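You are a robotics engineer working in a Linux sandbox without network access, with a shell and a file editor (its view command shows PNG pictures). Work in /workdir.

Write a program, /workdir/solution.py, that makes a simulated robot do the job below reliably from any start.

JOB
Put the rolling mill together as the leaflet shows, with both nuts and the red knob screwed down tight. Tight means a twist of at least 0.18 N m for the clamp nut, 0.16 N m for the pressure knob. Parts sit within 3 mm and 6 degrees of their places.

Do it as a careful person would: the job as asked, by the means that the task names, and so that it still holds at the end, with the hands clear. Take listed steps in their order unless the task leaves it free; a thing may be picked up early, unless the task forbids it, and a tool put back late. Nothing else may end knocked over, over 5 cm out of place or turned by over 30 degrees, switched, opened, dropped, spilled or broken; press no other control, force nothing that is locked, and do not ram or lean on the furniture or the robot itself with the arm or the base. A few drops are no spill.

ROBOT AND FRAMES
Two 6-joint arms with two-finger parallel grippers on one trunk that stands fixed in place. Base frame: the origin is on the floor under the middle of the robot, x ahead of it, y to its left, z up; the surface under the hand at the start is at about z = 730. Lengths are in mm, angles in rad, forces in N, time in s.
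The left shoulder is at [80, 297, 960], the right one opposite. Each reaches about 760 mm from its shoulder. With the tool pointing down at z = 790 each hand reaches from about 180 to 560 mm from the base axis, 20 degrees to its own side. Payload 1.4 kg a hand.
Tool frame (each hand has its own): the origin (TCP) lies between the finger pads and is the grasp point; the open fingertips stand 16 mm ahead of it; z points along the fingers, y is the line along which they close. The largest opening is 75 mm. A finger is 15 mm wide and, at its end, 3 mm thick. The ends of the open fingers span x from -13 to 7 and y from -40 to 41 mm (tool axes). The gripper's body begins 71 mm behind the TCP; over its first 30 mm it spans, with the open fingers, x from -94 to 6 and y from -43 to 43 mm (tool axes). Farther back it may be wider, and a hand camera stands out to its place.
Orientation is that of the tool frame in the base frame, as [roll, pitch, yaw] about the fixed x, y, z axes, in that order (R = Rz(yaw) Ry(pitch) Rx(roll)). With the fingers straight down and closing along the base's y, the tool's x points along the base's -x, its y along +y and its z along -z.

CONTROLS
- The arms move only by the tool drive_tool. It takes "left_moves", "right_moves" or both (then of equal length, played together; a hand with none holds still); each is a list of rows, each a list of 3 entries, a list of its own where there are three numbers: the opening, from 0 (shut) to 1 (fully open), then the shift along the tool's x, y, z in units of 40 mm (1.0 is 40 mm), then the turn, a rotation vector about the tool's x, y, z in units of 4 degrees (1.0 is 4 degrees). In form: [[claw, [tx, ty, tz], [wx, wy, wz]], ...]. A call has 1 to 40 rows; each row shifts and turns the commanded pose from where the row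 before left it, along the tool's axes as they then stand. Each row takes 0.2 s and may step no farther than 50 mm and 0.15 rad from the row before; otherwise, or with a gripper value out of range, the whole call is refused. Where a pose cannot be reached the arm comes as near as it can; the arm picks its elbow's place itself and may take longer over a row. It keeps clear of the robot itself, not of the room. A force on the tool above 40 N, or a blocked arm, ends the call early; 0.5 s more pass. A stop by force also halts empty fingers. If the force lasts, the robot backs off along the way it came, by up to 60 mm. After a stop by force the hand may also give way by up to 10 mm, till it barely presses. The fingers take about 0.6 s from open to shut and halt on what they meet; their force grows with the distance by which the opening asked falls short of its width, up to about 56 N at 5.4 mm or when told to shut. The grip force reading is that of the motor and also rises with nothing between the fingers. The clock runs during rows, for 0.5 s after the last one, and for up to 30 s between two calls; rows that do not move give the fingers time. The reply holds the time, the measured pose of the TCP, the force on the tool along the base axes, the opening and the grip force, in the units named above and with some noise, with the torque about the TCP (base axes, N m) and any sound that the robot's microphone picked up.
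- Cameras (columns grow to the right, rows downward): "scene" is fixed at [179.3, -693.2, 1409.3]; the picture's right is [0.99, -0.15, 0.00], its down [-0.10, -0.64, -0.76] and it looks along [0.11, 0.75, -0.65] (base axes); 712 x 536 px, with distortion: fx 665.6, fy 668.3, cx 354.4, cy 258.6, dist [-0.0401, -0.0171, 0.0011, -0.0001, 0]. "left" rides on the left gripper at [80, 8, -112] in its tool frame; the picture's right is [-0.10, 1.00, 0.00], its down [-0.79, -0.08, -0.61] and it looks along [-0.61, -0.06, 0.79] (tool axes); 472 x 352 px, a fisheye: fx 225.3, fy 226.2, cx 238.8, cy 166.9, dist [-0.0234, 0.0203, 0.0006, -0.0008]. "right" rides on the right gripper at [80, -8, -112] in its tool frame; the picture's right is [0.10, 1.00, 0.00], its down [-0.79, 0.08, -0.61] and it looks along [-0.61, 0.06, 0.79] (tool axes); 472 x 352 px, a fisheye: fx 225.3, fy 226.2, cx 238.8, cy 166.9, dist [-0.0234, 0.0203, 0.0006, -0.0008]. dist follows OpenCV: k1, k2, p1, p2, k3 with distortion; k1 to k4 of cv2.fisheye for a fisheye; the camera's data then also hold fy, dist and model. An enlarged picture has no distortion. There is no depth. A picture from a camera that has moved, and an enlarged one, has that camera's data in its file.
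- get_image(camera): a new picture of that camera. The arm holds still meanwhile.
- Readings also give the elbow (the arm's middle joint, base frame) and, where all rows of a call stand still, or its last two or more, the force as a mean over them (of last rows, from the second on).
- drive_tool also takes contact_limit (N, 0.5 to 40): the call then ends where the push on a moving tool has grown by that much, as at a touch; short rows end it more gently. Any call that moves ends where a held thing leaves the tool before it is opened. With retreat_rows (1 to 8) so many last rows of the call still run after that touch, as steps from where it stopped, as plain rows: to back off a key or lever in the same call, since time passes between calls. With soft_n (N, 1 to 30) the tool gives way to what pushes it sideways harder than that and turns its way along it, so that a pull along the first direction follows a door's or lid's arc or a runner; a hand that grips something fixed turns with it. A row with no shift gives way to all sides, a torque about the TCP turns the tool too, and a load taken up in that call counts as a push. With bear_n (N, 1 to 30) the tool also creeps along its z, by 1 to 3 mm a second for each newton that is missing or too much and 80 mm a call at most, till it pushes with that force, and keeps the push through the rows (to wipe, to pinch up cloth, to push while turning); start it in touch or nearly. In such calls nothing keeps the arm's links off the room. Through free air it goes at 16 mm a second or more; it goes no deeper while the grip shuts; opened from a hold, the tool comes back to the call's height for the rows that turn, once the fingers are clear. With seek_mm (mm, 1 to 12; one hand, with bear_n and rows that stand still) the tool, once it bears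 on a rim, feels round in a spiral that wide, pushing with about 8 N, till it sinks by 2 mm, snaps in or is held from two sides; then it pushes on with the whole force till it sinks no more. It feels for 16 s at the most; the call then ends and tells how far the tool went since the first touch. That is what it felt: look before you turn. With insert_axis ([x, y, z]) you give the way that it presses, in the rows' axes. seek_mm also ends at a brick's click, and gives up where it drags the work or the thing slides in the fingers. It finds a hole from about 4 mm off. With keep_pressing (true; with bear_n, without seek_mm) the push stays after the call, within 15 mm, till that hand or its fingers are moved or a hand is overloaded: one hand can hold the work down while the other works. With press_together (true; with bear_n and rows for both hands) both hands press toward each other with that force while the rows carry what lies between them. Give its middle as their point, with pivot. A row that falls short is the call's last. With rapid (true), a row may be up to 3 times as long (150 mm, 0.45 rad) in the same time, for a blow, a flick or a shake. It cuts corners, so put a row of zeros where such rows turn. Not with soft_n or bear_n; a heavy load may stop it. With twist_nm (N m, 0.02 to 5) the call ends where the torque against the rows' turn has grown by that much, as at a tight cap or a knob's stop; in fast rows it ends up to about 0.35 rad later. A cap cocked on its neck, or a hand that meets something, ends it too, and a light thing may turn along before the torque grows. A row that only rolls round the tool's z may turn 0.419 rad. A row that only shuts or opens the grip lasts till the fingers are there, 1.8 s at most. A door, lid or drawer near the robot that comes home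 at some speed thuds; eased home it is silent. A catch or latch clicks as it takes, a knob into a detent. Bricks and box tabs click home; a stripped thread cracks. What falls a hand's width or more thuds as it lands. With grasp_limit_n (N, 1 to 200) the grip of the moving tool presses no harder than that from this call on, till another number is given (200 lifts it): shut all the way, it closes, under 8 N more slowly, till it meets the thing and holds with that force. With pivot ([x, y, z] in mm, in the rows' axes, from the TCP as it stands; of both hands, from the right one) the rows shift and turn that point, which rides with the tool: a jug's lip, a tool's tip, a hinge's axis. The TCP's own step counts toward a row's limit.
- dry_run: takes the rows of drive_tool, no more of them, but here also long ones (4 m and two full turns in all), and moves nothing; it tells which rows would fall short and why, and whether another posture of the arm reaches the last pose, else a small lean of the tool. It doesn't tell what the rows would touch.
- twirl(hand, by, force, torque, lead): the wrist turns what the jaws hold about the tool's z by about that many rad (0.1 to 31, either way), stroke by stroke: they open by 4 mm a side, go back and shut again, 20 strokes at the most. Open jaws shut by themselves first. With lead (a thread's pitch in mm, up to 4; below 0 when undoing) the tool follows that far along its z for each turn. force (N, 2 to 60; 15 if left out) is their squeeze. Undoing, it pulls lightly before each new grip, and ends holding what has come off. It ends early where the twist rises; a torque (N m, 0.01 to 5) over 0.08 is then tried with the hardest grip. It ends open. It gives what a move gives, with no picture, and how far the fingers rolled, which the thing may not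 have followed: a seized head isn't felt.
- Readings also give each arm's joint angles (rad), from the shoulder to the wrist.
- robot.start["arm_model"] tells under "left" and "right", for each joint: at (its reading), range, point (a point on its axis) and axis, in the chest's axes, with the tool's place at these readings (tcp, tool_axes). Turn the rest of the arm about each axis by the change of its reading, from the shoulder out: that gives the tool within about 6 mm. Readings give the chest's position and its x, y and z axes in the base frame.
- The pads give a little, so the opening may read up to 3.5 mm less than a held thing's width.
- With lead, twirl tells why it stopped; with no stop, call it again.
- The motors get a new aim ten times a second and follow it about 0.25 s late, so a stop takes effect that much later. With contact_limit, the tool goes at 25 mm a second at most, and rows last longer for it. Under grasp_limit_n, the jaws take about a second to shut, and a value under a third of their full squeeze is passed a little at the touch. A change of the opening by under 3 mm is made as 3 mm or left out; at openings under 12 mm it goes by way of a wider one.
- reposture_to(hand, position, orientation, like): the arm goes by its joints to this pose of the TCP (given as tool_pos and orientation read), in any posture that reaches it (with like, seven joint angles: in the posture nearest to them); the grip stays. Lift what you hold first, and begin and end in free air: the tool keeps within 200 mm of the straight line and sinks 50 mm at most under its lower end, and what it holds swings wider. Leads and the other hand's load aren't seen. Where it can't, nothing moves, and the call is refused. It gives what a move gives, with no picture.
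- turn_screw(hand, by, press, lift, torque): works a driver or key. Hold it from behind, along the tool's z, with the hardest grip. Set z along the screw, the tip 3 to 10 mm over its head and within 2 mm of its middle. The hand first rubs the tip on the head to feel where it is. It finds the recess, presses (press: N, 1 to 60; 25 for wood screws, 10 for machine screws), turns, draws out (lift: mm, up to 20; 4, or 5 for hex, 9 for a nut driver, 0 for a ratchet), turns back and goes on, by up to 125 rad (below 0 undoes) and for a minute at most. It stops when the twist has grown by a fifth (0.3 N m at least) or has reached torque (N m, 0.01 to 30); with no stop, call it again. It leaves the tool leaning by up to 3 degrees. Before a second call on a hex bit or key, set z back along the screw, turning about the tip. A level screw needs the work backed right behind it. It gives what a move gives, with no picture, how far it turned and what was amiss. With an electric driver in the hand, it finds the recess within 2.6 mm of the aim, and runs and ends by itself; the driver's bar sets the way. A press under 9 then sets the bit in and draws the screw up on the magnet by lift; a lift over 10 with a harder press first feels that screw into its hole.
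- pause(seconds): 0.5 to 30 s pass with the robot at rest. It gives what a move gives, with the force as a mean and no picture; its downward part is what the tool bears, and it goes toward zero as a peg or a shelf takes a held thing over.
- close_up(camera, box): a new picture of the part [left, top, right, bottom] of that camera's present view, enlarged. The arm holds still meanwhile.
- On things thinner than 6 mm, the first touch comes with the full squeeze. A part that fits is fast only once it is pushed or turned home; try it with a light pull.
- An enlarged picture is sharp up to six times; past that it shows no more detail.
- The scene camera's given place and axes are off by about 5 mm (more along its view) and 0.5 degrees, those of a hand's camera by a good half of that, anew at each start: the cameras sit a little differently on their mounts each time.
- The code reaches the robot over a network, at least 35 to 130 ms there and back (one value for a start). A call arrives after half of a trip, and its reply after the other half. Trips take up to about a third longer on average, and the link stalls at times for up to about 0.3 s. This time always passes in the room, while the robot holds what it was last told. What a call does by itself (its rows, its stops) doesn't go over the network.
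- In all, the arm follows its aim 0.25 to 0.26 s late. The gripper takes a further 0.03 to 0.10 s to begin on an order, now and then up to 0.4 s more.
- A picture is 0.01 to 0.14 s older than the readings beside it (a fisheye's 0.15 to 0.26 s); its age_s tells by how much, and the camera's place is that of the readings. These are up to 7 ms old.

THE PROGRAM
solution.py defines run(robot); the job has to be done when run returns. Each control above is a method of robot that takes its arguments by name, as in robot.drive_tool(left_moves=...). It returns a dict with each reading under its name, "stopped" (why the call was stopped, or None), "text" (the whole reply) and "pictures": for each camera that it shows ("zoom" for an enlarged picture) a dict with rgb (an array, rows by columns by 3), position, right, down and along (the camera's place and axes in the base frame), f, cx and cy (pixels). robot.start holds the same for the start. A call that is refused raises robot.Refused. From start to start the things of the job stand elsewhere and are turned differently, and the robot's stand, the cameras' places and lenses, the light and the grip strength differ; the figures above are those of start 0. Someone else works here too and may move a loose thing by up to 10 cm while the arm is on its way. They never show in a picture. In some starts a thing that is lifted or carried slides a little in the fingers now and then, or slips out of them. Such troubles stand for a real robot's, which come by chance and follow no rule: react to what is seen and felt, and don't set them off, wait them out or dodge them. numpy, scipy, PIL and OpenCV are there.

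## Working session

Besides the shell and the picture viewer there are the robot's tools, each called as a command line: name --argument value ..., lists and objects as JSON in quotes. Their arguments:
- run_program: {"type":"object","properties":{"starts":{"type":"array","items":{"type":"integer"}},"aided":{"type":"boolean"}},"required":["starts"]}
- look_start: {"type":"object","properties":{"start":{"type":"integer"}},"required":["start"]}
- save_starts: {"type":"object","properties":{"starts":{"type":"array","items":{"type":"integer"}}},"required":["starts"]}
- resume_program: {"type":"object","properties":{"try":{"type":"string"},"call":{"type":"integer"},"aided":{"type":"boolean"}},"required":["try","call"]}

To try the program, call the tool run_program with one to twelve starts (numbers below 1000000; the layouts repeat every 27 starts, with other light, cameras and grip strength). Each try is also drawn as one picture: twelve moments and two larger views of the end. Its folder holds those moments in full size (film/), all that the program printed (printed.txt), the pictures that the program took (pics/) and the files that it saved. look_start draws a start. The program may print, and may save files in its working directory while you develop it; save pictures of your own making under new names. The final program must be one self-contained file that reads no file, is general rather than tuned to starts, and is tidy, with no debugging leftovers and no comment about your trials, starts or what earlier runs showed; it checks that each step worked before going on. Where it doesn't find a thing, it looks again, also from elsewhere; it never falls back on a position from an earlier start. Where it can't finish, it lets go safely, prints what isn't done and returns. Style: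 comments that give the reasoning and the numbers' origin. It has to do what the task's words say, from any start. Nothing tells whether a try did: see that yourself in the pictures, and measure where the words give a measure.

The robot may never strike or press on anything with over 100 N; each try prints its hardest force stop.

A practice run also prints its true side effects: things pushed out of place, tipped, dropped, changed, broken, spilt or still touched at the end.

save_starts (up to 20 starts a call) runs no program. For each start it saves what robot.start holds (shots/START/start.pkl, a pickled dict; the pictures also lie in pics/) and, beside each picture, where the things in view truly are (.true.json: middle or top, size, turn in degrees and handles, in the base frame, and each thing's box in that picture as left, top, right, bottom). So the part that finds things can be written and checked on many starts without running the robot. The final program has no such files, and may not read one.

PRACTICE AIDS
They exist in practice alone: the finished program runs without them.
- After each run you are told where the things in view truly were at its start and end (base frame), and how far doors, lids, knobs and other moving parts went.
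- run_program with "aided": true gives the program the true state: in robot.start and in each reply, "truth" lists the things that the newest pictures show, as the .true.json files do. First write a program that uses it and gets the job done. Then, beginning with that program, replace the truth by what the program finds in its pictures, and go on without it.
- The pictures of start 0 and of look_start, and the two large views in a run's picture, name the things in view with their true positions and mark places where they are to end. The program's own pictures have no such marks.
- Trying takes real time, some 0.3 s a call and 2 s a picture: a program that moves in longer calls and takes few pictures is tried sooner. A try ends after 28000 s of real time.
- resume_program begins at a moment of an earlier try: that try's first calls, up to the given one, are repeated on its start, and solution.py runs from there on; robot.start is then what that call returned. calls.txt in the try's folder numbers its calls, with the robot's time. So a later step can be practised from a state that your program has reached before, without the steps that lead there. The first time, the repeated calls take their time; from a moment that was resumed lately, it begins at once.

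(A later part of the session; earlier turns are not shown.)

```bash
cd /workdir && cat src/h_work.py
```

```text
# ----------------------------------------------------------------------------------------------
# The assembly: find a part, take it, line it up by sight, put it in, and see that it sits.
# ----------------------------------------------------------------------------------------------

STROKE_STEP = 8                                   # degrees a row: just under the 0.15 rad that a row may turn
TWIST_MARGIN = 0.12                               # N m beyond the job's figure, for what the arm's friction hides


def note(*words):
    pass


class Fitter(Shop):
    def __init__(self, robot):
        super().__init__(robot)
        self.failures = []                        # tool poses at which something went wrong in the present step
        self.busy = self.arms[0]
        # A picture that shows nothing of what is sought can leave a fit without data; that is one more setback.
        self.troubles = (Setback, robot.Refused, ArithmeticError, LookupError, ValueError, StopIteration, cv2.error)

    # -- choosing

    def find(self, seat):
        """A loose part for a seat, seen from close by."""
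        kind = seat.kind
        for slant in (None, 35, 10):
            if slant:
                self.survey(slant)
            for _ in range(30):
                known = [part for part in self.loose() if part.kind is kind]
                colour = 'grey' if kind.colour == 'dark' else kind.colour
                hunches = [place for other, place in self.hunches if other == colour]
                # A part that was only seen from afar may have been taken for another of its colour.
                alike = [part for part in self.loose() if not part.sure and part.kind.colour in (colour, kind.colour)]
                if any(part.sure for part in known):
                    return next(part for part in known if part.sure)
                if len(known) > 1:
                    self.check_on(min(known, key=lambda part: (self.route(part, seat, direct=True)[0], norm(part.T[:3, 3]))))
                elif known or alike and len(hunches) < 3:
                    self.check_on((known or alike)[0])
                elif hunches:
                    self.inspect(hunches[0], 60)
                else:
                    break
        raise Setback(f'no {kind.name} was found')

    def check_on(self, part):
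        """Looks where a part should be and, if nothing is there, as far round as it may have been moved."""
        spot, radius = apply(part.T, part.kind.shape.middle), part.kind.shape.radius
        if not self.inspect(spot, radius + 18, part)[1]:
            self.inspect(spot, radius + 110)

    def free_poses(self, part, rests, keep_off):
        """Ways to set a part down, each with the toll of its rest, at the places on the mat with the most room."""
        kind, spots = part.kind, np.array([(x, y, 0.0) for x in range(-130, 131, 10) for y in range(-320, 301, 10)])
        others = [apply(T, shape.skin) for shape, T in self.things([part]) if shape not in (TABLE, MAT, WALL)]
        taken = cKDTree(np.vstack([*others, *keep_off, MAT.point[MAT.point[:, 2] > 1]])[:, :2])
        room = np.minimum(taken.query(spots[:, :2])[0] - min(kind.shape.radius, 36),
                          1.5 * np.minimum(spots - MAT.low, MAT.high - spots)[:, :2].min(1) - 30)
        merit, found = np.where(room > 8, np.minimum(room, 50) - norm(spots, axis=1) / 20, -np.inf), []
        while len(found) < 7 and np.isfinite(merit.max()):
            found.append(spots[merit.argmax()])
            merit[norm(spots - found[-1], axis=1) < 80] = -np.inf
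        poses = [(shifted(pose(rot_z(yaw)) @ rest, spot), toll)
                 for spot in found for rest, toll in rests for yaw in range(0, kind.period(rest), 30)]
        return [(T, toll) for T, toll in poses if taken.query(apply(T, kind.shape.skin)[:, :2])[0].min() > 8]

    def route(self, part, seat, ignoring=(), keep_off=(), direct=False, via=None):
        """Cost and legs of the best way to get a part to a seat or, with none, just out of the way.

        direct allows no layover; via names the one stop that a held part is to be taken to."""
        kind, grips = part.kind, grips_of(part.kind)
        obstacles = [self.obstacles(arm, [part, *ignoring], alone=True) for arm in self.arms]
        holder = next((k for k, arm in enumerate(self.arms) if arm.held is part), None)
        own = grips if holder is None else [inv(part.grip)[None], np.array([part.width]), np.zeros(1)]

        def stop(T, grips, **role):
            return Stop(kind, T, self.arms, obstacles, grips, self.failures, **role)

        def ends(grips):
            first = stop(part.T, grips, way=part.way_out()) if holder is None else InHand(holder, grips)
            return first, [stop(seat.T, grips, seat=seat, goal=True)] if seat else []

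        if via:
            return best_route([InHand(holder, own), stop(via.T, own, seat=via.seat, goal=True)], own[2], 1)
        first, last = ends(own)
        cost, legs = best_route([first, *last], own[2], 1)
        if cost > 14 and not direct:
            rests, slides, poses = list(zip(kind.rests[:kind.steady], itertools.count(5))), (0,), []
            if holder is not None:
                # However it has come to hang in the hand, there has to be some way to get rid of it.
                rests.append((kind.resting((self.arms[holder].tool() @ part.grip)[:3, :3]), 20))
                poses = [(part.T, 25)] if apply(part.T, kind.shape.hull)[:, 2].min() < 10 else []
            if holder is not None or first.cramped():
                more = odd_grips(kind, part.T, self.arms, obstacles) if holder is None else own
                grips, slides = [np.concatenate(pair) for pair in zip(grips, more)] or grips, (0, 4, 8)
                first, last = ends(grips)
            # What is put aside stays well away from the mill, where hands will need the room.
            poses += self.free_poses(part, rests, keep_off if seat else [*keep_off, lathe([(60, 0), (130, 0)], at=(0, -20, 0))])
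            layovers = [stop(T, grips, slides=slides, toll=toll, goal=not seat) for T, toll in poses]
            cost, legs = best_route([first, *layovers, *last], grips[2], 4)
            # Near the ground the hand can tilt through 75 degrees only, so a part may have to tip the last bit by itself.
            for degrees in (15, 28):
                if not legs and all(np.isfinite(end.cost).any() for end in (first, *last)):
                    slanted = [stop(T, grips, slides=slides, toll=level.toll + 8, goal=not seat, tips_to=level)
                               for level in layovers[:150] for T in kind.slants(level.T, degrees)]
                    cost, legs = best_route([first, *layovers, *slanted, *last], grips[2], 4)
        return cost, legs

    def in_the_way(self, part, points, radii=0.0, margin=4.0):
        """The other loose parts that come within a margin of some balls, the nearest first."""
        gaps = {other: Obstacles([(other.kind.shape, other.T)]).clearance(points, radii)
                for other in self.loose() if other is not part}
        return sorted((other for other in gaps if gaps[other] < margin), key=gaps.get)

    def plan(self, part, seat, keep_off, depth=0):
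        """The next leg on a part's way, as (part, take, leave): its own, or that of a part that must make room.

        There are no moves for a part that first needs a closer look."""
        if not part.sure and part.grip is None:
            return part, None, None
        skin = part.kind.shape.skin
        swept = [apply(seat.T, skin) + by for by in stations_on([np.zeros(3), *seat.way], 8)] if seat else []
        blockers = self.in_the_way(part, np.vstack(swept)) if seat else []
        if part.grip is None:
            blockers += self.in_the_way(part, apply(part.T, skin) + 12 * Z, margin=-1.5)
        legs = [] if blockers else self.route(part, seat, keep_off=keep_off)[1]
        if legs:
            return part, *legs[0]
        if part.grip is not None and seat:
            return self.plan(part, None, keep_off + swept, depth)
        if not blockers:
            for move in sum(self.route(part, seat, self.loose(), keep_off)[1], []):
                if move and (move.stop.seat or move.stop.T is part.T):
                    centres, radii = swept_by(move)
                    blockers += self.in_the_way(part, centres, radii)
                    swept.append(centres[centres[:, 2] - radii < 125])
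        for blocker in blockers if depth < 2 and part.grip is None else ():
            with contextlib.suppress(Setback):
                return self.plan(blocker, None, keep_off + swept, depth + 1)
        part.sure = False
        raise Setback(f'no way to take the {part.kind.name} was found')

    # -- handling

    def look_at(self, arm, part, T, margin):
        """A picture of a part at a pose, with all that may hide some of it."""
        shape = part.kind.shape
        view = arm.look(apply(T, shape.hull + np.sign(shape.hull - shape.middle) * margin))
        view.blockers += [(FRAME, HERE), (BENCH, arm.base)]
        view.blockers += [(p.kind.shape, p.T) for p in self.parts if p is not part and p.grip is None]
        if part.kind.colour != 'green':
            # Edges of the frame run close beside the part's own, and would draw the fit to them.
            view.slopes = [slope * ~grown(view.greens(), -2)[..., None] for slope in view.slopes]
        return view

    def watch(self, arm, part, reach):
        """Fits a lying part anew from where the hand is, so that the arm's own errors drop out."""
        T, match, length = part.refit(self.look_at(arm, part, part.T, reach / 2), part.T, stiffness(reach / 2.5, 2.5), reach)
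        if length < 25:
            return                                  # hidden from here: the last sight of it has to do
        if match < 0.4:
            raise Setback(f'the {part.kind.name} is not where it was')
        part.T = T

    def feel(self, arm):
        """Fits the held part in the hand.  The pads fix it along their closing line; it may have slid between them."""
        part = arm.held
        if arm.opening < part.width - 7:
            raise Setback(f'the {part.kind.name} is not in the hand')
        view, tool = self.look_at(arm, part, arm.tool() @ part.grip, 4), arm.tool()
        expected = tool @ part.grip
        swivels = np.outer([-0.3, -0.12, 0.12, 0.3], Y)
        for turns, degrees in ((swivels, [3, 8, 3]), (itertools.product((-0.22, 0, 0.22), (-0.7, -0.35, 0, 0.35, 0.7), (-0.25, 0, 0.25)), [8, 20, 8])):
            tries = [turned(expected, rot(tool[:3, :3] @ turn), apply(tool, 8 * Z)) for turn in turns]
            T, match, length = part.refit(view, expected, stiffness([4, 1.5, 4], degrees, tool[:3, :3]), 7, tries)
            if length < 40 or coverage(view, part.kind.shape, T) < 0.3:
                return
            if match > 0.55:
                break
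        if match < 0.35:
            raise Setback(f'the {part.kind.name} cannot be made out in the hand')
        part.grip = inv(tool) @ right_way_round(part.kind, T, [view], 50)
        if gap(tool @ part.grip, T)[1] > 90:
            raise Setback(f'the {part.kind.name} is the other way round')

    def take_bearing(self, arm, seat):
        """Corrects the arm's pose, for its present posture, by a sight of the frame round a seat."""
        shape = BRIDGED_FRAME if seat.twist else FRAME
        points = shape.point[norm(shape.point - seat.T[:3, 3], axis=1) < 110]
        # The tenth that is nearest to the camera would only make the picture wide and coarse.
        view = arm.look(points[np.argsort(apply(inv(arm.camera()), points)[:, 2])[len(points) // 10:]])
        view.blockers += [(p.kind.shape, p.T if p.grip is None else arm.tool() @ p.grip)
                          for p in self.parts if shape is FRAME or p.kind is not BRIDGE]
        view.blockers.append((BENCH, arm.base))
        eye, sight = view.T[:3, 3], view.T[:3, 2]
        tries = [shifted(turned(HERE, rot(roll * sight), eye), depth * sight) for roll in (-0.035, 0, 0.035) for depth in (-6, 0, 6)]
        T, match, length = follow_up(view, shape, HERE, stiffness(5, 1.3), 12, tries)
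        if match < 0.4 and length > 250:            # the frame stands loose, and may have been shifted
            match, T = sight_frame(view, HERE, 25)
        note('bearing', view, [(shape, T)], match, length, offset(T, HERE))
        if match > 0.4 and length > 60:
            arm.base = inv(T) @ arm.base

    def close_in(self, arm, part, hold, by, within):
        """Corrects the open hand's place by sight until it is within these limits (tool axes) of a hold, or off it by some shift."""
        for attempt in range(3):
            self.watch(arm, part, 6)
            miss = abs(apply(inv(arm.tool()), (part.T @ hold)[:3, 3] + by))
            note('near', miss)
            if (miss < np.array(within) * (1 + attempt / 3)).all():
                return
            if attempt == 2 or norm(miss) > 20:     # friction leaves it 10 mm off at the most: beyond that it has met something
                break
            arm.settle(shifted(part.T @ hold, by), 5)
        if norm(miss) > 5 + norm(by) / 4:
            raise Setback(f'the hand did not get round the {part.kind.name}')

    def get_round(self, arm, part, hold, back, opening, spare):
        """Brings the fingers round a part from a way back, with an opening that leaves some mm to spare."""
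        self.park(arm.partner)
        self.travel(arm, arm.reach(shifted(part.T @ hold, back)), opening)
        self.watch(arm, part, 10)
        arm.way_out = [shifted(part.T @ hold, back)]
        # Stop with the fingertips just short of the part and see that they will pass it.
        short = min(40, 24 - apply(inv(hold), part.kind.shape.skin)[:, 2].min()) * unit(back)
        for by, within in ((short, (4, spare / 4, 8)), (np.zeros(3), (1.6, 2.5, 1.6))):
            arm.glide(shifted(part.T @ hold, by), 5)
            self.close_in(arm, part, hold, by, within)

    def take(self, part, move):
        arm, kind = move.arm, part.kind
        hold = inv(part.T) @ move.tool
        try:
            self.get_round(arm, part, hold, move.back, move.opening, move.opening - move.width)
            arm.jaws(0, 5)
            note('width', arm.opening, move.width)
            if abs(arm.opening - move.width + 2) > 5:
                arm.jaws(move.opening)
                raise Setback(f'the fingers did not close squarely on the {kind.name}')
        except Setback:
            self.failures.append(move.tool)
            part.sure = False
            raise
        # Closing squares the part to the pads, and centres it between them.
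        grip = inv(arm.tool()) @ part.T
        span = next(direction for direction, width in kind.spans if width == move.width)
        lines = np.vstack([s * grip[:3, :3] @ kind.twins[:, :3, :3] @ span for s in BOTH])
        part.grip = turned(grip, swing(lines[lines[:, 1].argmax()], Y), 8 * Z)
        part.grip[1, 3] = 0
< truncated lines 253-285 >
...           behind = (target - arm.tool())[:3, 3] @ way
                note('advance', done, offset(arm.tool(), target))
                if behind < (2.5 if done == length else 4.5):
                    break
                if push is None:
                    return False
                if behind > 4.5 and done <= 25 and push < 12:
                    self.feel_round(arm, shifted(target, (4 - behind) * way), way, 2 + push / 2)
                    arm.glide(target, 2.5)
                else:
                    arm.shake(shifted(target, push * way), 3)
        return True

    @staticmethod
    def feel_round(arm, centre, way, radius):
        """Rubs the part lightly over what it has met, in a widening spiral, so that it can drop in."""
        t = np.sqrt(np.linspace(0, 1, 36))
        spiral = t[:, None] * np.c_[radius * np.cos(5 * np.pi * t), radius * np.sin(5 * np.pi * t), 2 * t]
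        arm.follow(arm.reach(np.array([shifted(centre, by) for by in spiral @ swing(Z, way).T])), 0)

    def press_home(self, move, goal, way):
        """The part may have given way in the fingers, so only a sight tells whether it is home; False if far from it."""
        arm, seat = move.arm, move.stop.seat
        # What goes in from above sinks the last of the way by itself; what goes onto a shaft stays where it is left.
        within = 3 if move.slide or seat.twist else 1.5 if way[2] < -0.5 else 0.8
        for attempt in range(3):
            behind = (goal - self.locate(arm, seat))[:3, 3] @ way
            note('end', offset(arm.tool() @ arm.held.grip, goal))
            if behind < within or attempt == 2:
                return behind < 5
            arm.shake(shifted(arm.tool(), min(behind + within, 8) * way), 3)

    def enter(self, move, hover, goal, way, last):
        """Takes the held part over one straight stretch of its way in, and begins anew where it jams."""
        arm, seat, part = move.arm, move.stop.seat, move.arm.held
        # If it will not go in where it seems to be lined up, the sight may be off, and most of all in depth.
        across = unit(np.cross(way, hover[:3, 3] - arm.camera()[:3, 3]))
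        for attempt, (deeper, sideways) in enumerate([(0, 0), (0, 0), (2, 0), (-2, 0), (1, 1.5), (-1, -1.5)]):
            aside = deeper * np.cross(across, way) + sideways * across
            self.line_up(arm, shifted(hover, aside), way, seat)
            there = self.advance(arm, shifted(goal, aside), way)
            if not seat or there and (not last or self.press_home(move, goal, way)):
                return
            note('jam', offset(arm.tool() @ part.grip, goal))
            # What sticks time and again well inside its guides is only held askew, and sinks once it is let go.
            if attempt and last and seat.slide and (self.locate(arm, seat) - seat.T)[2, 3] < min(seat.slide - 2, 10):
                return
            arm.glide(hover @ inv(part.grip), 4)
        self.failures += [move.tool] * 2
        raise Setback(f'the {part.kind.name} does not go in')

    def leave(self, move):
        arm, stop, part = move.arm, move.stop, move.arm.held
        place = move.tool @ part.grip
        corners = [corner for corner in stop.way[::-1] if not move.slide or corner[2] > move.slide + 5] + [move.slide * Z]
        entering = stop.seat.lean @ place if stop.seat else place
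        poses = [shifted(entering, corner) for corner in corners[:-1]] + [shifted(place, corners[-1])]
        self.travel(arm, arm.reach(poses[0] @ inv(part.grip)))
        arm.way_out = [arm.tool()]
        if stop.seat:
            self.locate(arm, stop.seat)
        arm.glide(poses[1] @ inv(part.grip), 6)
        for hover, goal, way in zip(poses[1:], poses[2:], map(unit, np.diff(corners[1:], axis=0))):
            arm.way_out.insert(0, hover @ inv(part.grip))
            self.enter(move, hover, goal, way, last=goal is poses[-1])
        self.let_go(arm, move)
        part.T, part.seat, part.sure, self.busy = place, stop.seat, False, arm
        if stop.seat:
            stop.seat.part = part
        self.back_out(arm)

    def let_go(self, arm, move):
        part = arm.held
        part.T, part.grip, arm.held = arm.tool() @ part.grip, None, None
        if not move.slide:
            arm.jaws(0, 2)                          # with the springs slack, what is under it takes its weight
        arm.jaws(move.opening)
        arm.way_out = [shifted(arm.tool(), move.back)]

    # -- screwing

    def best_arc(self, part, opening):
        """The arm, and its holds in clockwise order, for a long stroke on a nut or the knob with the hand little tilted."""
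        spins, best = np.array([pose(rot_z(-angle)) for angle in range(0, 720, STROKE_STEP)]), (0, None, None)
        for arm, tilt in itertools.product(self.arms, range(-45, 46, 15)):
            obstacles = self.obstacles(arm, [part], alone=True)
            # The middle of the part's head lies 7 mm inside the fingertips.
            holds = spins @ pose(rot_y(tilt), part.kind.head * Z) @ pose(DOWN, 9 * Z)
            low, high = (arm.reach(shifted(part.seat.T, height * Z) @ holds) for height in (-TURNS * part.kind.pitch, 20))
            free = [min(joint_room(a), joint_room(b)) > 0.12 and obstacles.arm_clearance(arm, a, opening, cap=3) > 1.5
                    for a, b in zip(low[:len(spins) // 2], high)] * 2
            first = 0
            for k in range(len(free)):
                first = first if free[k] else k + 1
                if (merit := (k - first) * (1 - abs(tilt) / 90)) > best[0]:
                    best = (merit, arm, holds[first:k + 1])
        if best[0] < 2:
            raise Setback(f'no arm can turn the {part.kind.name}')
        note('arc', best[1].name, len(best[2]) * STROKE_STEP, math.degrees(math.acos(-best[2][0][2, 2])))
        return best[1:]

    def screw(self, part):
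        """Turns a nut or the knob down, stroke by stroke, until it holds out against the twist asked for."""
        opening = part.kind.spans[0][1] + 14
        arm, arc = self.best_arc(part, opening)
        self.busy, at, strokes = arm, len(arc) // 2, 0
        part.T = pose(p=part.T[:3, 3])
        self.get_round(arm, part, arc[at], 30 * unit(Z - arc[at][:3, 2]), opening, 14)
        arm.way_out = []
        try:
            # Half as many turns again as the thread has are enough.
            while strokes * (len(arc) - 1) * STROKE_STEP < 1.5 * 360 * TURNS:
                part.T = pose(p=part.T[:3, 3])
                arm.follow(arm.reach(part.T @ arc[at::-1]), 2)
                self.close_in(arm, part, arc[0], np.zeros(3), (3, 4, 2.5))
                arm.jaws(0, 2, grasp_limit_n=part.kind.squeeze)
                # Closing has centred the hand on the part along the fingers' line.
                tool = arm.tool()
                axis = apply(tool, apply(inv(tool), part.T[:3, 3]) * [1, 0, 1])
                stroke = arm.reach(np.array([turned(tool, rot_z(-k * STROKE_STEP), axis) for k in range(1, len(arc))]))
                tight = arm.twist(stroke, part.seat.twist + TWIST_MARGIN)
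                note('STROKE', strokes, part.T[:3, 3], tight, arm.opening, arm.reply[arm.name + '_ft_torque'], gap(tool, arm.tool())[1])
                arm.jaws(opening, 1)
                if tight:
                    return
                strokes, at = strokes + 1, len(arc) - 1
            raise Setback(f'the {part.kind.name} turns without getting tight')
        finally:
            arm.jaws(opening, 2, grasp_limit_n=200)
            arm.way_out = [shifted(arm.tool(), 35 * unit(Z - arm.tool()[:3, 2]))]
            self.back_out(arm)

    # -- checking

    def measure(self, arm, part):
        """A part's pose in its seat, by sight of it and of the frame; None where it cannot be made out."""
        seat = part.seat
        self.take_bearing(arm, seat)
        view = self.look_at(arm, part, part.T, 12)
        T, match, length = part.refit(view, part.T, stiffness(5, 3), 12)
        # One picture gives the distance to 3 mm only, but the guides hold the part to its way in within about 1 mm.
        sight, across = unit(T[:3, 3] - view.T[:3, 3]), swing(Z, seat.way[0])[:, :2]
        nearer = (sight @ across) @ ((T - seat.T)[:3, 3] @ across) / (norm(sight @ across) ** 2 + 1 / 3 ** 2)
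        T = part.kind.nearest(shifted(right_way_round(part.kind, T, [view], 50), -nearer * sight), seat.T)
        note('measure', match, length, offset(T, seat.T), nearer)
        return T if match > 0.55 and length > 40 and abs(nearer) < 7 else None

    def verify(self, part, depth=0.0):
        """Sees that a part is in its seat, at least as deep as given; if need be from other sides as well."""
        seat, sights, seen = part.seat, [], None
        for attempt, arm in enumerate([self.busy] * 3 + [self.busy.partner]):
            # Mostly the view of the hand that has just let go will do, but the guard's top has to be seen.
            if attempt or seat.kind is GUARD or norm(arm.tool()[:3, 3] - seat.T[:3, 3]) > 150:
                try:
                    self.park(arm.partner)
                    sights.append(self.go_see(arm, seat.T[:3, 3], (210, 260, 320), 45, sights, part))
                except Setback:
                    continue
            T = self.measure(arm, part)
            if T is not None:
                miss, seen = offset(T, seat.T), T
                # The job allows 3 mm and 6 degrees; the rest is for the error of the sight.
                if max(miss[:3] @ unit(seat.way[0]) + depth, norm(np.cross(miss[:3], unit(seat.way[0]))) - 1.2) < 2 \
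                        and norm(miss[3:]) < math.radians(4.5):
                    part.T = shifted(seat.T, min(0, miss[2]) * Z) if seat.twist else seat.T
                    return
        if not depth:
            seat.part, part.seat = None, None
            if seen is not None:
                part.T, part.sure, part.lodged = seen, True, seat
        raise Setback(f'the {part.kind.name} does not sit in its place')

    # -- one step of the leaflet

    def carry(self, part, seat):
        """Makes the next move on a part's way: it, or one that is in its way, is looked at or carried somewhere."""
        moved, take, leave = self.plan(part, seat, [])
        if not leave:
            self.check_on(moved)
            return
        note('route', moved.kind.name, [(take, leave)])
        if take:
            self.take(moved, take)
            legs = self.route(moved, None, via=leave.stop)[1]
            if not legs:
                return
            leave = legs[0][1]
        self.leave(leave)
        if not moved.seat and not leave.stop.tips_to:
            self.watch(leave.arm, moved, 8)
            moved.sure = True

    def held(self):
        return next((arm.held for arm in self.arms if arm.held), None)

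    def hemmed_in(self, part, seats):
        """Whether a part will be hard to get at when its turn comes, with the mill built up that far."""
        before = seats[:max(k for k, seat in enumerate(seats) if seat.kind is part.kind)]
        obstacles = [self.obstacles(arm, self.loose(), True, [(s.kind.shape, s.T) for s in before]) for arm in self.arms]
        return Stop(part.kind, part.T, self.arms, obstacles, grips_of(part.kind), []).cramped()

    def make_room(self, seats):
        """Moves aside what lies behind or beside the frame, while the hands can still get at it."""
        for _ in range(8):
            try:
                late = [part for part in self.loose() if norm(part.T[:3, 3]) < 230 and KIT.index(part.kind) > KIT.index(YOKE)]
                part = self.held() or next((part for part in late if self.hemmed_in(part, seats)), None)
                if part is None:
                    return
                self.carry(part, None)
            except self.troubles as setback:
                self.recover(setback)

    def install(self, seat):
        """Fills a seat, and tells whether that was seen to have worked."""
        setbacks, self.failures = 0, []
        for _ in range(45):
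            try:
                if seat.part is None:
                    part = self.held() or self.find(seat)
                    self.carry(part, seat if part.kind is seat.kind else None)
                    continue
                self.verify(seat.part)
                if seat.twist:
                    self.screw(seat.part)
                    self.verify(seat.part, TURNS * seat.kind.pitch)
                return True
            except self.troubles as setback:
                self.recover(setback)
                setbacks += 1
                if setbacks == 12:
                    break
        return False

    def recover(self, setback):
        """Finds out whether a hand has lost its part, and gets both hands out into the open."""
        print(setback)
        note('SETBACK', setback)
        for arm in self.arms:
            with contextlib.suppress(*self.troubles):
                part = arm.held
                if part:
                    arm.drive([arm.q + arm.lead(arm.q)] * 5)
                    if arm.opening < part.width - 7:
                        below = (arm.tool() @ part.grip)[:3, 3] * [1, 1, 0]
                        part.T, part.grip, part.sure, arm.held = shifted(part.kind.rests[0], below), None, False, None
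                self.back_out(arm)

    def manages(self, action, *arguments):
        """Tries something up to three times, and tells whether it went through."""
        for _ in range(3):
            try:
                action(*arguments)
                return True
            except self.troubles as setback:
                self.recover(setback)
        return False

    def withdraw(self, arm):
        """Sets down what a hand still holds, and folds its arm away."""
        if arm.held:
            self.leave(self.plan(arm.held, None, [])[2])
        self.park(arm)

    def assemble(self, seats):
        """Goes through the leaflet's steps until one fails, and returns the seats that were seen to be filled."""
        # Some parts sit loosely, where later steps may shift them: look again before they are covered, and at the end.
        again = {GUARD: (GEAR,), None: (GUARD, WHEEL, REST)}
        done = set()
        for step in [*seats, None]:
            for seat in [seat for seat in seats if seat.kind in again.get(step and step.kind, ()) or seat is step]:
                done.discard(seat)
                if not self.install(seat):
                    return done
                done.add(seat)
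        return done


def run(robot):
    fitter, seats, done = Fitter(robot), leaflet_steps(), ()
    if fitter.manages(fitter.get_bearings) and fitter.manages(fitter.survey):
        fitter.make_room(seats)
        done = fitter.assemble(seats)
    for arm in fitter.arms:
        fitter.manages(fitter.withdraw, arm)
    left = [seat.kind.name for seat in seats if seat not in done]
    print('Not done: ' + ', '.join(left) if left else 'The mill is together, and its nuts and knob are tight.')
```

```bash
cd /workdir && sed -n 250,290p src/h_work.py
```

```text
        lines = np.vstack([s * grip[:3, :3] @ kind.twins[:, :3, :3] @ span for s in BOTH])
        part.grip = turned(grip, swing(lines[lines[:, 1].argmax()], Y), 8 * Z)
        part.grip[1, 3] = 0
        arm.held, part.width, part.lodged = part, move.width, None
        arm.way_out = [shifted(arm.tool(), corner) for corner in move.stop.way]
        self.back_out(arm)
        self.feel(arm)

    def locate(self, arm, seat):
        """The held part's pose, by sight of it and, at a seat, of the frame."""
        self.feel(arm)
        if seat:
            self.take_bearing(arm, seat)
        return arm.tool() @ arm.held.grip

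    def line_up(self, arm, goal, way, seat):
        """Brings the held part's leading end onto the line along which it goes on from a pose."""
        nose = pose(p=way * (arm.held.kind.shape.hull @ way).max())
        for attempt in range(4):
            arm.settle(goal @ inv(arm.held.grip))
            miss = offset(self.locate(arm, seat) @ nose, goal @ nose)
            note('lined up', miss, arm.sag * 1000)
            if not seat or norm(np.cross(miss[:3], way)) < 1.0 + 0.2 * attempt and norm(miss[3:]) < 0.025:
                break

    def advance(self, arm, goal, way):
        """Moves the held part along a way to a pose; False where something stops it short.

        The arm is a spring of 0.2 to 0.5 N/mm, so aiming 12 mm on pushes with 6 N at the most."""
        end = goal @ inv(arm.held.grip)
        length = (end - arm.tool())[:3, 3] @ way
        for done in [*np.arange(17, length - 8, 35), length]:
            target = shifted(end, (done - length) * way)
            arm.follow(arm.line(target, 2.5 if done <= 25 else 4))
            for push in (4, 8, 12, None):
                behind = (target - arm.tool())[:3, 3] @ way
                note('advance', done, offset(arm.tool(), target))
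                if behind < (2.5 if done == length else 4.5):
                    break
                if push is None:
                    return False
```

```bash
cd /workdir && cat src/f_plan.py
```

```text
# ----------------------------------------------------------------------------------------------
# Choosing how to take a part: one grip has to work both where the part lies and where it goes.
# Where none does, the part is set down on the way, turned over or within the other arm's reach.
# ----------------------------------------------------------------------------------------------

# The corners of fingers, body and camera: whichever way the hand is held, one of them is the lowest.
GRIPPER_CORNERS = np.vstack([FINGERS[-1].hull, FINGERS[1].hull, GRIPPER_BODY.hull, box(62, 106, -29, 29, -140, -96)])
TO_CAMERA = unit(np.array([80, 0, -120]))         # from between the pads, in the tool's axes
LIFT = np.array([8 * Z, 45 * Z])


@functools.cache
def grips_of(kind):
    """Tool poses in the part's frame that hold it well, with the width between the pads and a cost."""
    shape, found, done = kind.shape, [], []
    step = 2 if shape.radius < 30 else 3 if shape.radius < 56 else 4
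    ups = np.unique(np.round([rest[2, :3] @ twin[:3, :3] for rest in kind.rests for twin in kind.twins], 3), axis=0)
    for direction, width in kind.spans:
        axes = swing(Y, direction)
        plane = square_grid(shape.radius + 10, 1.5) @ axes[:, ::2].T
        borne = [(shape.distance(plane + s * (width / 2 - 0.15) * direction) < 0)
                 & (shape.distance(plane + s * (width / 2 + 0.5) * direction) > 0) for s in BOTH]
        touch = plane[borne[0] & borne[1]]
        touch = touch[np.random.default_rng(0).permutation(len(touch))[:400]]
        places = square_grid(shape.radius + 15, step)
        for R in (axes @ rot_y(angle) @ flip for angle in np.arange(0, 360, kind.grip_step) for flip in (np.eye(3), HALF_TURN)):
            if any(abs(kind.twins[:, :3, :3] @ R - other).max((1, 2)).min() < 0.01 for other in done):
                continue
            done.append(R)
            points, skin = (touch @ R)[:, ::2], shape.skin @ R
            near = places[cdist(places, points).min(1) < 15]
            x, z = np.moveaxis(points - near[:, None], -1, 0)
            on_pad = (z < 14) & (z > -10) & (x < 5.5) & (x > finger_cut(z)[0] + 1)
            count = on_pad.sum(1, keepdims=True) + 1e-9
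            middle = on_pad @ points / count
            spread = np.sqrt(np.maximum(on_pad @ points ** 2 / count - middle ** 2, 0).sum(1)) + 1e-9
            depth = 16 - (middle - near)[:, 1]
            # Nothing wider than the grip may lie under the fingers, and nothing may reach the palm.
            x, z = np.moveaxis(skin[abs(skin[:, 1]) > width / 2 + 0.8][:, ::2] - near[:, None], -1, 0)
            clear = ~((z < 18) & (x < 8.5) & (x > finger_cut(z)[0] - 2)).any(1) & (skin[:, 2].min() - near[:, 1] > -55)
            # A broad patch near the part's middle keeps it from swivelling, and one well inside the tips from popping out.
            cost = 4 / spread + norm(middle, axis=1) * math.sqrt(kind.grams) / 400 + 0.25 * np.maximum(8 - depth, 0)
            cost += abs(near[:, 0] - middle[:, 0] - 3) / 20
            cost[~clear | (count[:, 0] < 3) | (depth < 3.5) | (cost > 6)] = np.inf
            # Keep the best and then those farthest from the ones kept: cramped places need the odd ones.
            good, kept = np.flatnonzero(cost < min(4, cost.min() + 1.6)), []
            apart = np.full(len(good), 99.0)
            while len(kept) < 20 and (apart > 2.5).any():
                kept.append(good[(apart / (0.6 + cost[good] - cost.min())).argmax()])
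                apart = np.minimum(apart, norm(near[good] - near[kept[-1]], axis=1))
            # For each way of lying, also the best that keeps the hand 1.5 mm off the ground.
            for up in ups[ups @ R[:, 2] < 0]:
                lowest = near @ (up @ R)[::2] + (GRIPPER_CORNERS @ (up @ R)).min() - abs(up @ R[:, 1]) * (width + 14) / 2
                allowed = np.where(lowest > (shape.hull @ up).min() + 1.5, cost, np.inf)
                kept += [allowed.argmin()] * int(allowed.min() < np.inf)
            # Within 25 degrees of end on, the knob's head hides its shaft, and no picture tells where that points.
            blind = 4 * (kind is KNOB and R[2] @ TO_CAMERA > math.cos(math.radians(25)))
            found += [(pose(R, R[:, ::2] @ near[k]), width, cost[k] + blind) for k in sorted(set(kept))]
    return [np.array(column) for column in zip(*found)]


def lowest_point(tools, widths):
    return (tools[..., 2, :3] @ GRIPPER_CORNERS.T).min(-1) + tools[..., 2, 3] - abs(tools[..., 2, 1]) * widths / 2


def odd_grips(kind, T, arms, obstacles):
    """Grips a little askew of the listed ones, found by trial for a place where none of those gets at the part."""
    tools, widths, costs = grips_of(kind)
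    tools, rng, found = kind.twins[:, None] @ tools, np.random.default_rng(0), []
    # Shifts (mm) and turns (rad) along the tool's axes that each spoil a grip about as much.
    leeway = np.array([2, 2, 1.2, 0.12, 0.15, 0.2])

    def trial(k, twin, grip, change):
        tool = tools[twin, grip] @ turned(pose(p=(change * leeway)[:3]), rot((change * leeway)[3:]), 8 * Z)
        room, cost = 6.0, costs[grip] + change @ change / 2
        for q in arms[k].reach(np.array([shifted(T @ tool, by) for by in (0 * Z, LIFT[-1])])):
            room = min(room, 100 * joint_room(q) - 5)
            room = obstacles[k].arm_clearance(arms[k], q, min(widths[grip] + 14, FULL_OPENING), cap=room)
        return room + 2 * min(room, 3) - cost, (k, twin, grip), change, (tool, widths[grip], cost + 2)

    seeds = np.argwhere([(joint_room(arm.reach(T @ tools)) > 0) & (lowest_point(T @ tools, widths) > TABLE_Z - 20) for arm in arms])
    trials = [trial(*seed, np.zeros(6)) for seed in rng.permutation(seeds)[:600]]
    for survivors, changes in ((60, 15), (25, 40), (12, 60)):
        trials = sorted(trials, key=lambda t: -t[0])[:survivors]
        for i, _ in itertools.product(range(len(trials)), range(changes)):
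            changed = trial(*trials[i][1], trials[i][2] + rng.normal(size=6) * rng.uniform(0.1, 0.7))
            trials[i] = max(trials[i], changed, key=lambda t: t[0])
        found += [t[3] for t in trials]
    return [np.array(column) for column in zip(*found)]


def square_grid(reach, step):
    line = np.arange(-(reach // step), reach // step + 1) * step
    return np.stack(np.meshgrid(line, line), -1).reshape(-1, 2)


def stations_on(corners, step):
    """Points along a broken line, the corners among them."""
    return np.vstack([corners[0]] + [np.linspace(a, b, 1 + math.ceil(norm(b - a) / step))[1:]
                                     for a, b in zip(corners, corners[1:])])


class Stop:
    """A pose at which a part is taken or left, with the cost of every grip there for both arms.

    Costs start as what the joints alone say; check() adds what things in the way say.
    A part that is let go at a slant tips to another stop, and goes on from there."""

    def __init__(self, kind, T, arms, obstacles, grips, failures, way=LIFT, slides=(0,), seat=None, toll=0.0, goal=False,
                 tips_to=None):
        self.kind, self.T, self.arms, self.obstacles, self.grips = kind, T, arms, obstacles, grips
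        self.seat, self.toll, self.goal, self.tips_to, self.moves = seat, toll, goal, tips_to, {}
        self.way, self.slides = (seat.way, range(0, seat.slide + 1, 6)) if seat else (way, slides)
        tools = T @ kind.twins[:, None] @ grips[0]
        floor = min(ground_level(T[:3, 3]), apply(T, kind.shape.hull)[:, 2].min()) - 1 - self.slides[-1]
        hopeful = (lowest_point(tools, grips[1]) > floor) & (tools[..., 2, 2] < 0.1)
        tools, self.cost = tools[hopeful], np.full((2,) + hopeful.shape, np.inf, np.float32)
        lifted = tools.copy()
        lifted[:, :3, 3] += self.way[-1]
        cost = 1.2 * (1 + tools[:, 2, 2])
        # A pose within some 20 mm and 0.4 rad of one that has failed is likely to fail as well.
        for failed in failures:
            shift, turn = norm(tools[:, :3, 3] - failed[:3, 3], axis=1), norm(tools[:, :3, :3] - failed[:3, :3], axis=(1, 2))
            cost += 6 * np.exp(-(shift / 20) ** 2 - (turn / 0.4) ** 2 / 2)
        for k, arm in enumerate(arms):
            room = np.minimum(joint_room(arm.reach(tools)), joint_room(arm.reach(lifted)))
            self.cost[k][hopeful] = np.where(room > 0.07, cost + 0.12 / np.maximum(room, 0.07), np.inf)

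    def clearance(self, k, tool, offsets, opening):
        arm, room = self.arms[k], 10.0
        for by in offsets:
            q = arm.reach(shifted(tool, by))
            room = self.obstacles[k].arm_clearance(arm, q, opening, cap=room) if joint_room(q) > 0.05 else -1
            if room < 2:
                break
        return room

    def check(self, k, twin, grip):
        tool, width = self.T @ self.kind.twins[twin] @ self.grips[0][grip], self.grips[1][grip]
        best = (np.inf, None)
        for slide in self.slides:
            end = slide * Z
            corners = [end] + [corner for corner in self.way if not slide or corner[2] > slide]
            carried = self.clearance(k, tool, stations_on(corners, 10), width)
            if carried < 2:
                continue
            # Coming to a part takes more room than letting go of it.
            for spare in (16, 7) if self.seat else (22, 14, 9):
                opening = min(width + spare, FULL_OPENING)
                for back in (-50 * tool[:3, 2], unit(self.way[0]) * 50):
                    offsets = stations_on([end, end + back], 10)
                    room = self.clearance(k, tool, offsets, opening)
                    if room >= 2 and self.passes_part(tool, offsets - end, opening):
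                        extra = 5 / carried + 5 / room - 1 + slide / 8 + (3 if self.seat else 12) / spare
                        best = min(best, (extra, Move(self, self.arms[k], tool, width, opening, back, slide)),
                                   key=lambda option: option[0])
                        break
            if best[0] < 1.5 + slide / 8:
                break
        self.cost[k, twin, grip] += best[0]
        self.moves[k, twin, grip] = best[1]

    def cramped(self):
        """Whether there are fewer than four grips to choose from."""
        keys = np.argwhere(np.isfinite(self.cost))
        for key in map(tuple, keys[np.argsort(self.cost[tuple(keys.T)])][:1000]):
            if key not in self.moves:
                self.check(*key)
            if self.moves[key] and sum(map(bool, self.moves.values())) >= 4:
                return False
        return True

    def passes_part(self, tool, offsets, opening):
        centres, radii = gripper_balls(opening)
        centres = apply(inv(self.T), apply(tool, centres) + offsets[:, None])
        return (self.kind.shape.distance(centres.reshape(-1, 3)).reshape(centres.shape[:2]) - radii).min() > 0.5


# The tool's pose on the part, the opening for coming and going, the way back from there, and how far the part sinks.
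Move = collections.namedtuple('Move', 'stop arm tool width opening back slide')


def swept_by(move):
    """Centres and radii of balls that cover the hand and the arm on their ways to and from a stop."""
    arm, end = move.arm, move.slide * Z
    centres, radii = gripper_balls(move.opening)
    tools = [shifted(move.tool, by) for by in stations_on([end + move.back, end, *move.stop.way], 10)]
    balls = [(apply(T, centres), radii) for T in tools] + [arm.link_balls(arm.reach(T)) for T in tools]
    return [np.concatenate(column) for column in zip(*balls)]


class InHand:
    """Stands for the first stop when the part is already held: only the last of the grips is open to it."""
    toll, goal, tips_to = 0.0, False, None

    def __init__(self, arm_number, grips):
        self.cost = np.full((2, 1, len(grips[1])), np.inf, np.float32)
        self.cost[arm_number, 0, -1] = 0
        self.moves = {(arm_number, 0, len(grips[1]) - 1): None}


def best_route(stops, grip_costs, most_legs):
    """Cheapest chain of carries from the first stop to a goal: its cost, and the two moves of each leg.

    Only the chain that looks cheapest is checked against obstacles; that repeats until it stays the cheapest."""
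    table = np.array([stop.cost.min(1) for stop in stops])              # stop, arm, grip
    tolls, goals = np.array([stop.toll for stop in stops]), np.array([stop.goal for stop in stops])
    lands = [stops.index(stop.tips_to or stop) for stop in stops]
    for _ in range(20000):
        ahead = np.where(goals, tolls, np.inf)
        tables = []
        for _ in range(most_legs):
            leaving = table + ahead[:, None, None].astype(np.float32)
            leaving[0] = np.inf
            tables.append((leaving.argmin(0), table + leaving.min(0) + grip_costs))
            ahead = np.where(goals, 0, tables[-1][1].min((1, 2))[lands]) + tolls
        if not np.isfinite(ahead[0]):
            return np.inf, []
        here, legs, unchecked = 0, [], []
        for targets, totals in tables[::-1]:
            if not goals[here]:
                k, grip = np.unravel_index(totals[here].argmin(), totals[here].shape)
                ends = [(i, (k, stops[i].cost[k, :, grip].argmin(), grip)) for i in (here, targets[k, grip])]
                unchecked += [(i, key) for i, key in ends if key not in stops[i].moves]
                here = lands[ends[1][0]]
                legs.append([stops[i].moves.get(key) for i, key in ends])
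        if not unchecked:
            return ahead[0], legs
        # The stops at both ends are the cramped ones; sifting them first saves most of the work.
        i, (k, _, grip) = min(unchecked, key=lambda u: 0 < u[0] < len(stops) - 1)
        while (key := (k, stops[i].cost[k, :, grip].argmin(), grip)) not in stops[i].moves and np.isfinite(stops[i].cost[key]):
            stops[i].check(*key)
        table[i, k, grip] = stops[i].cost[k, :, grip].min()
    return np.inf, []
```

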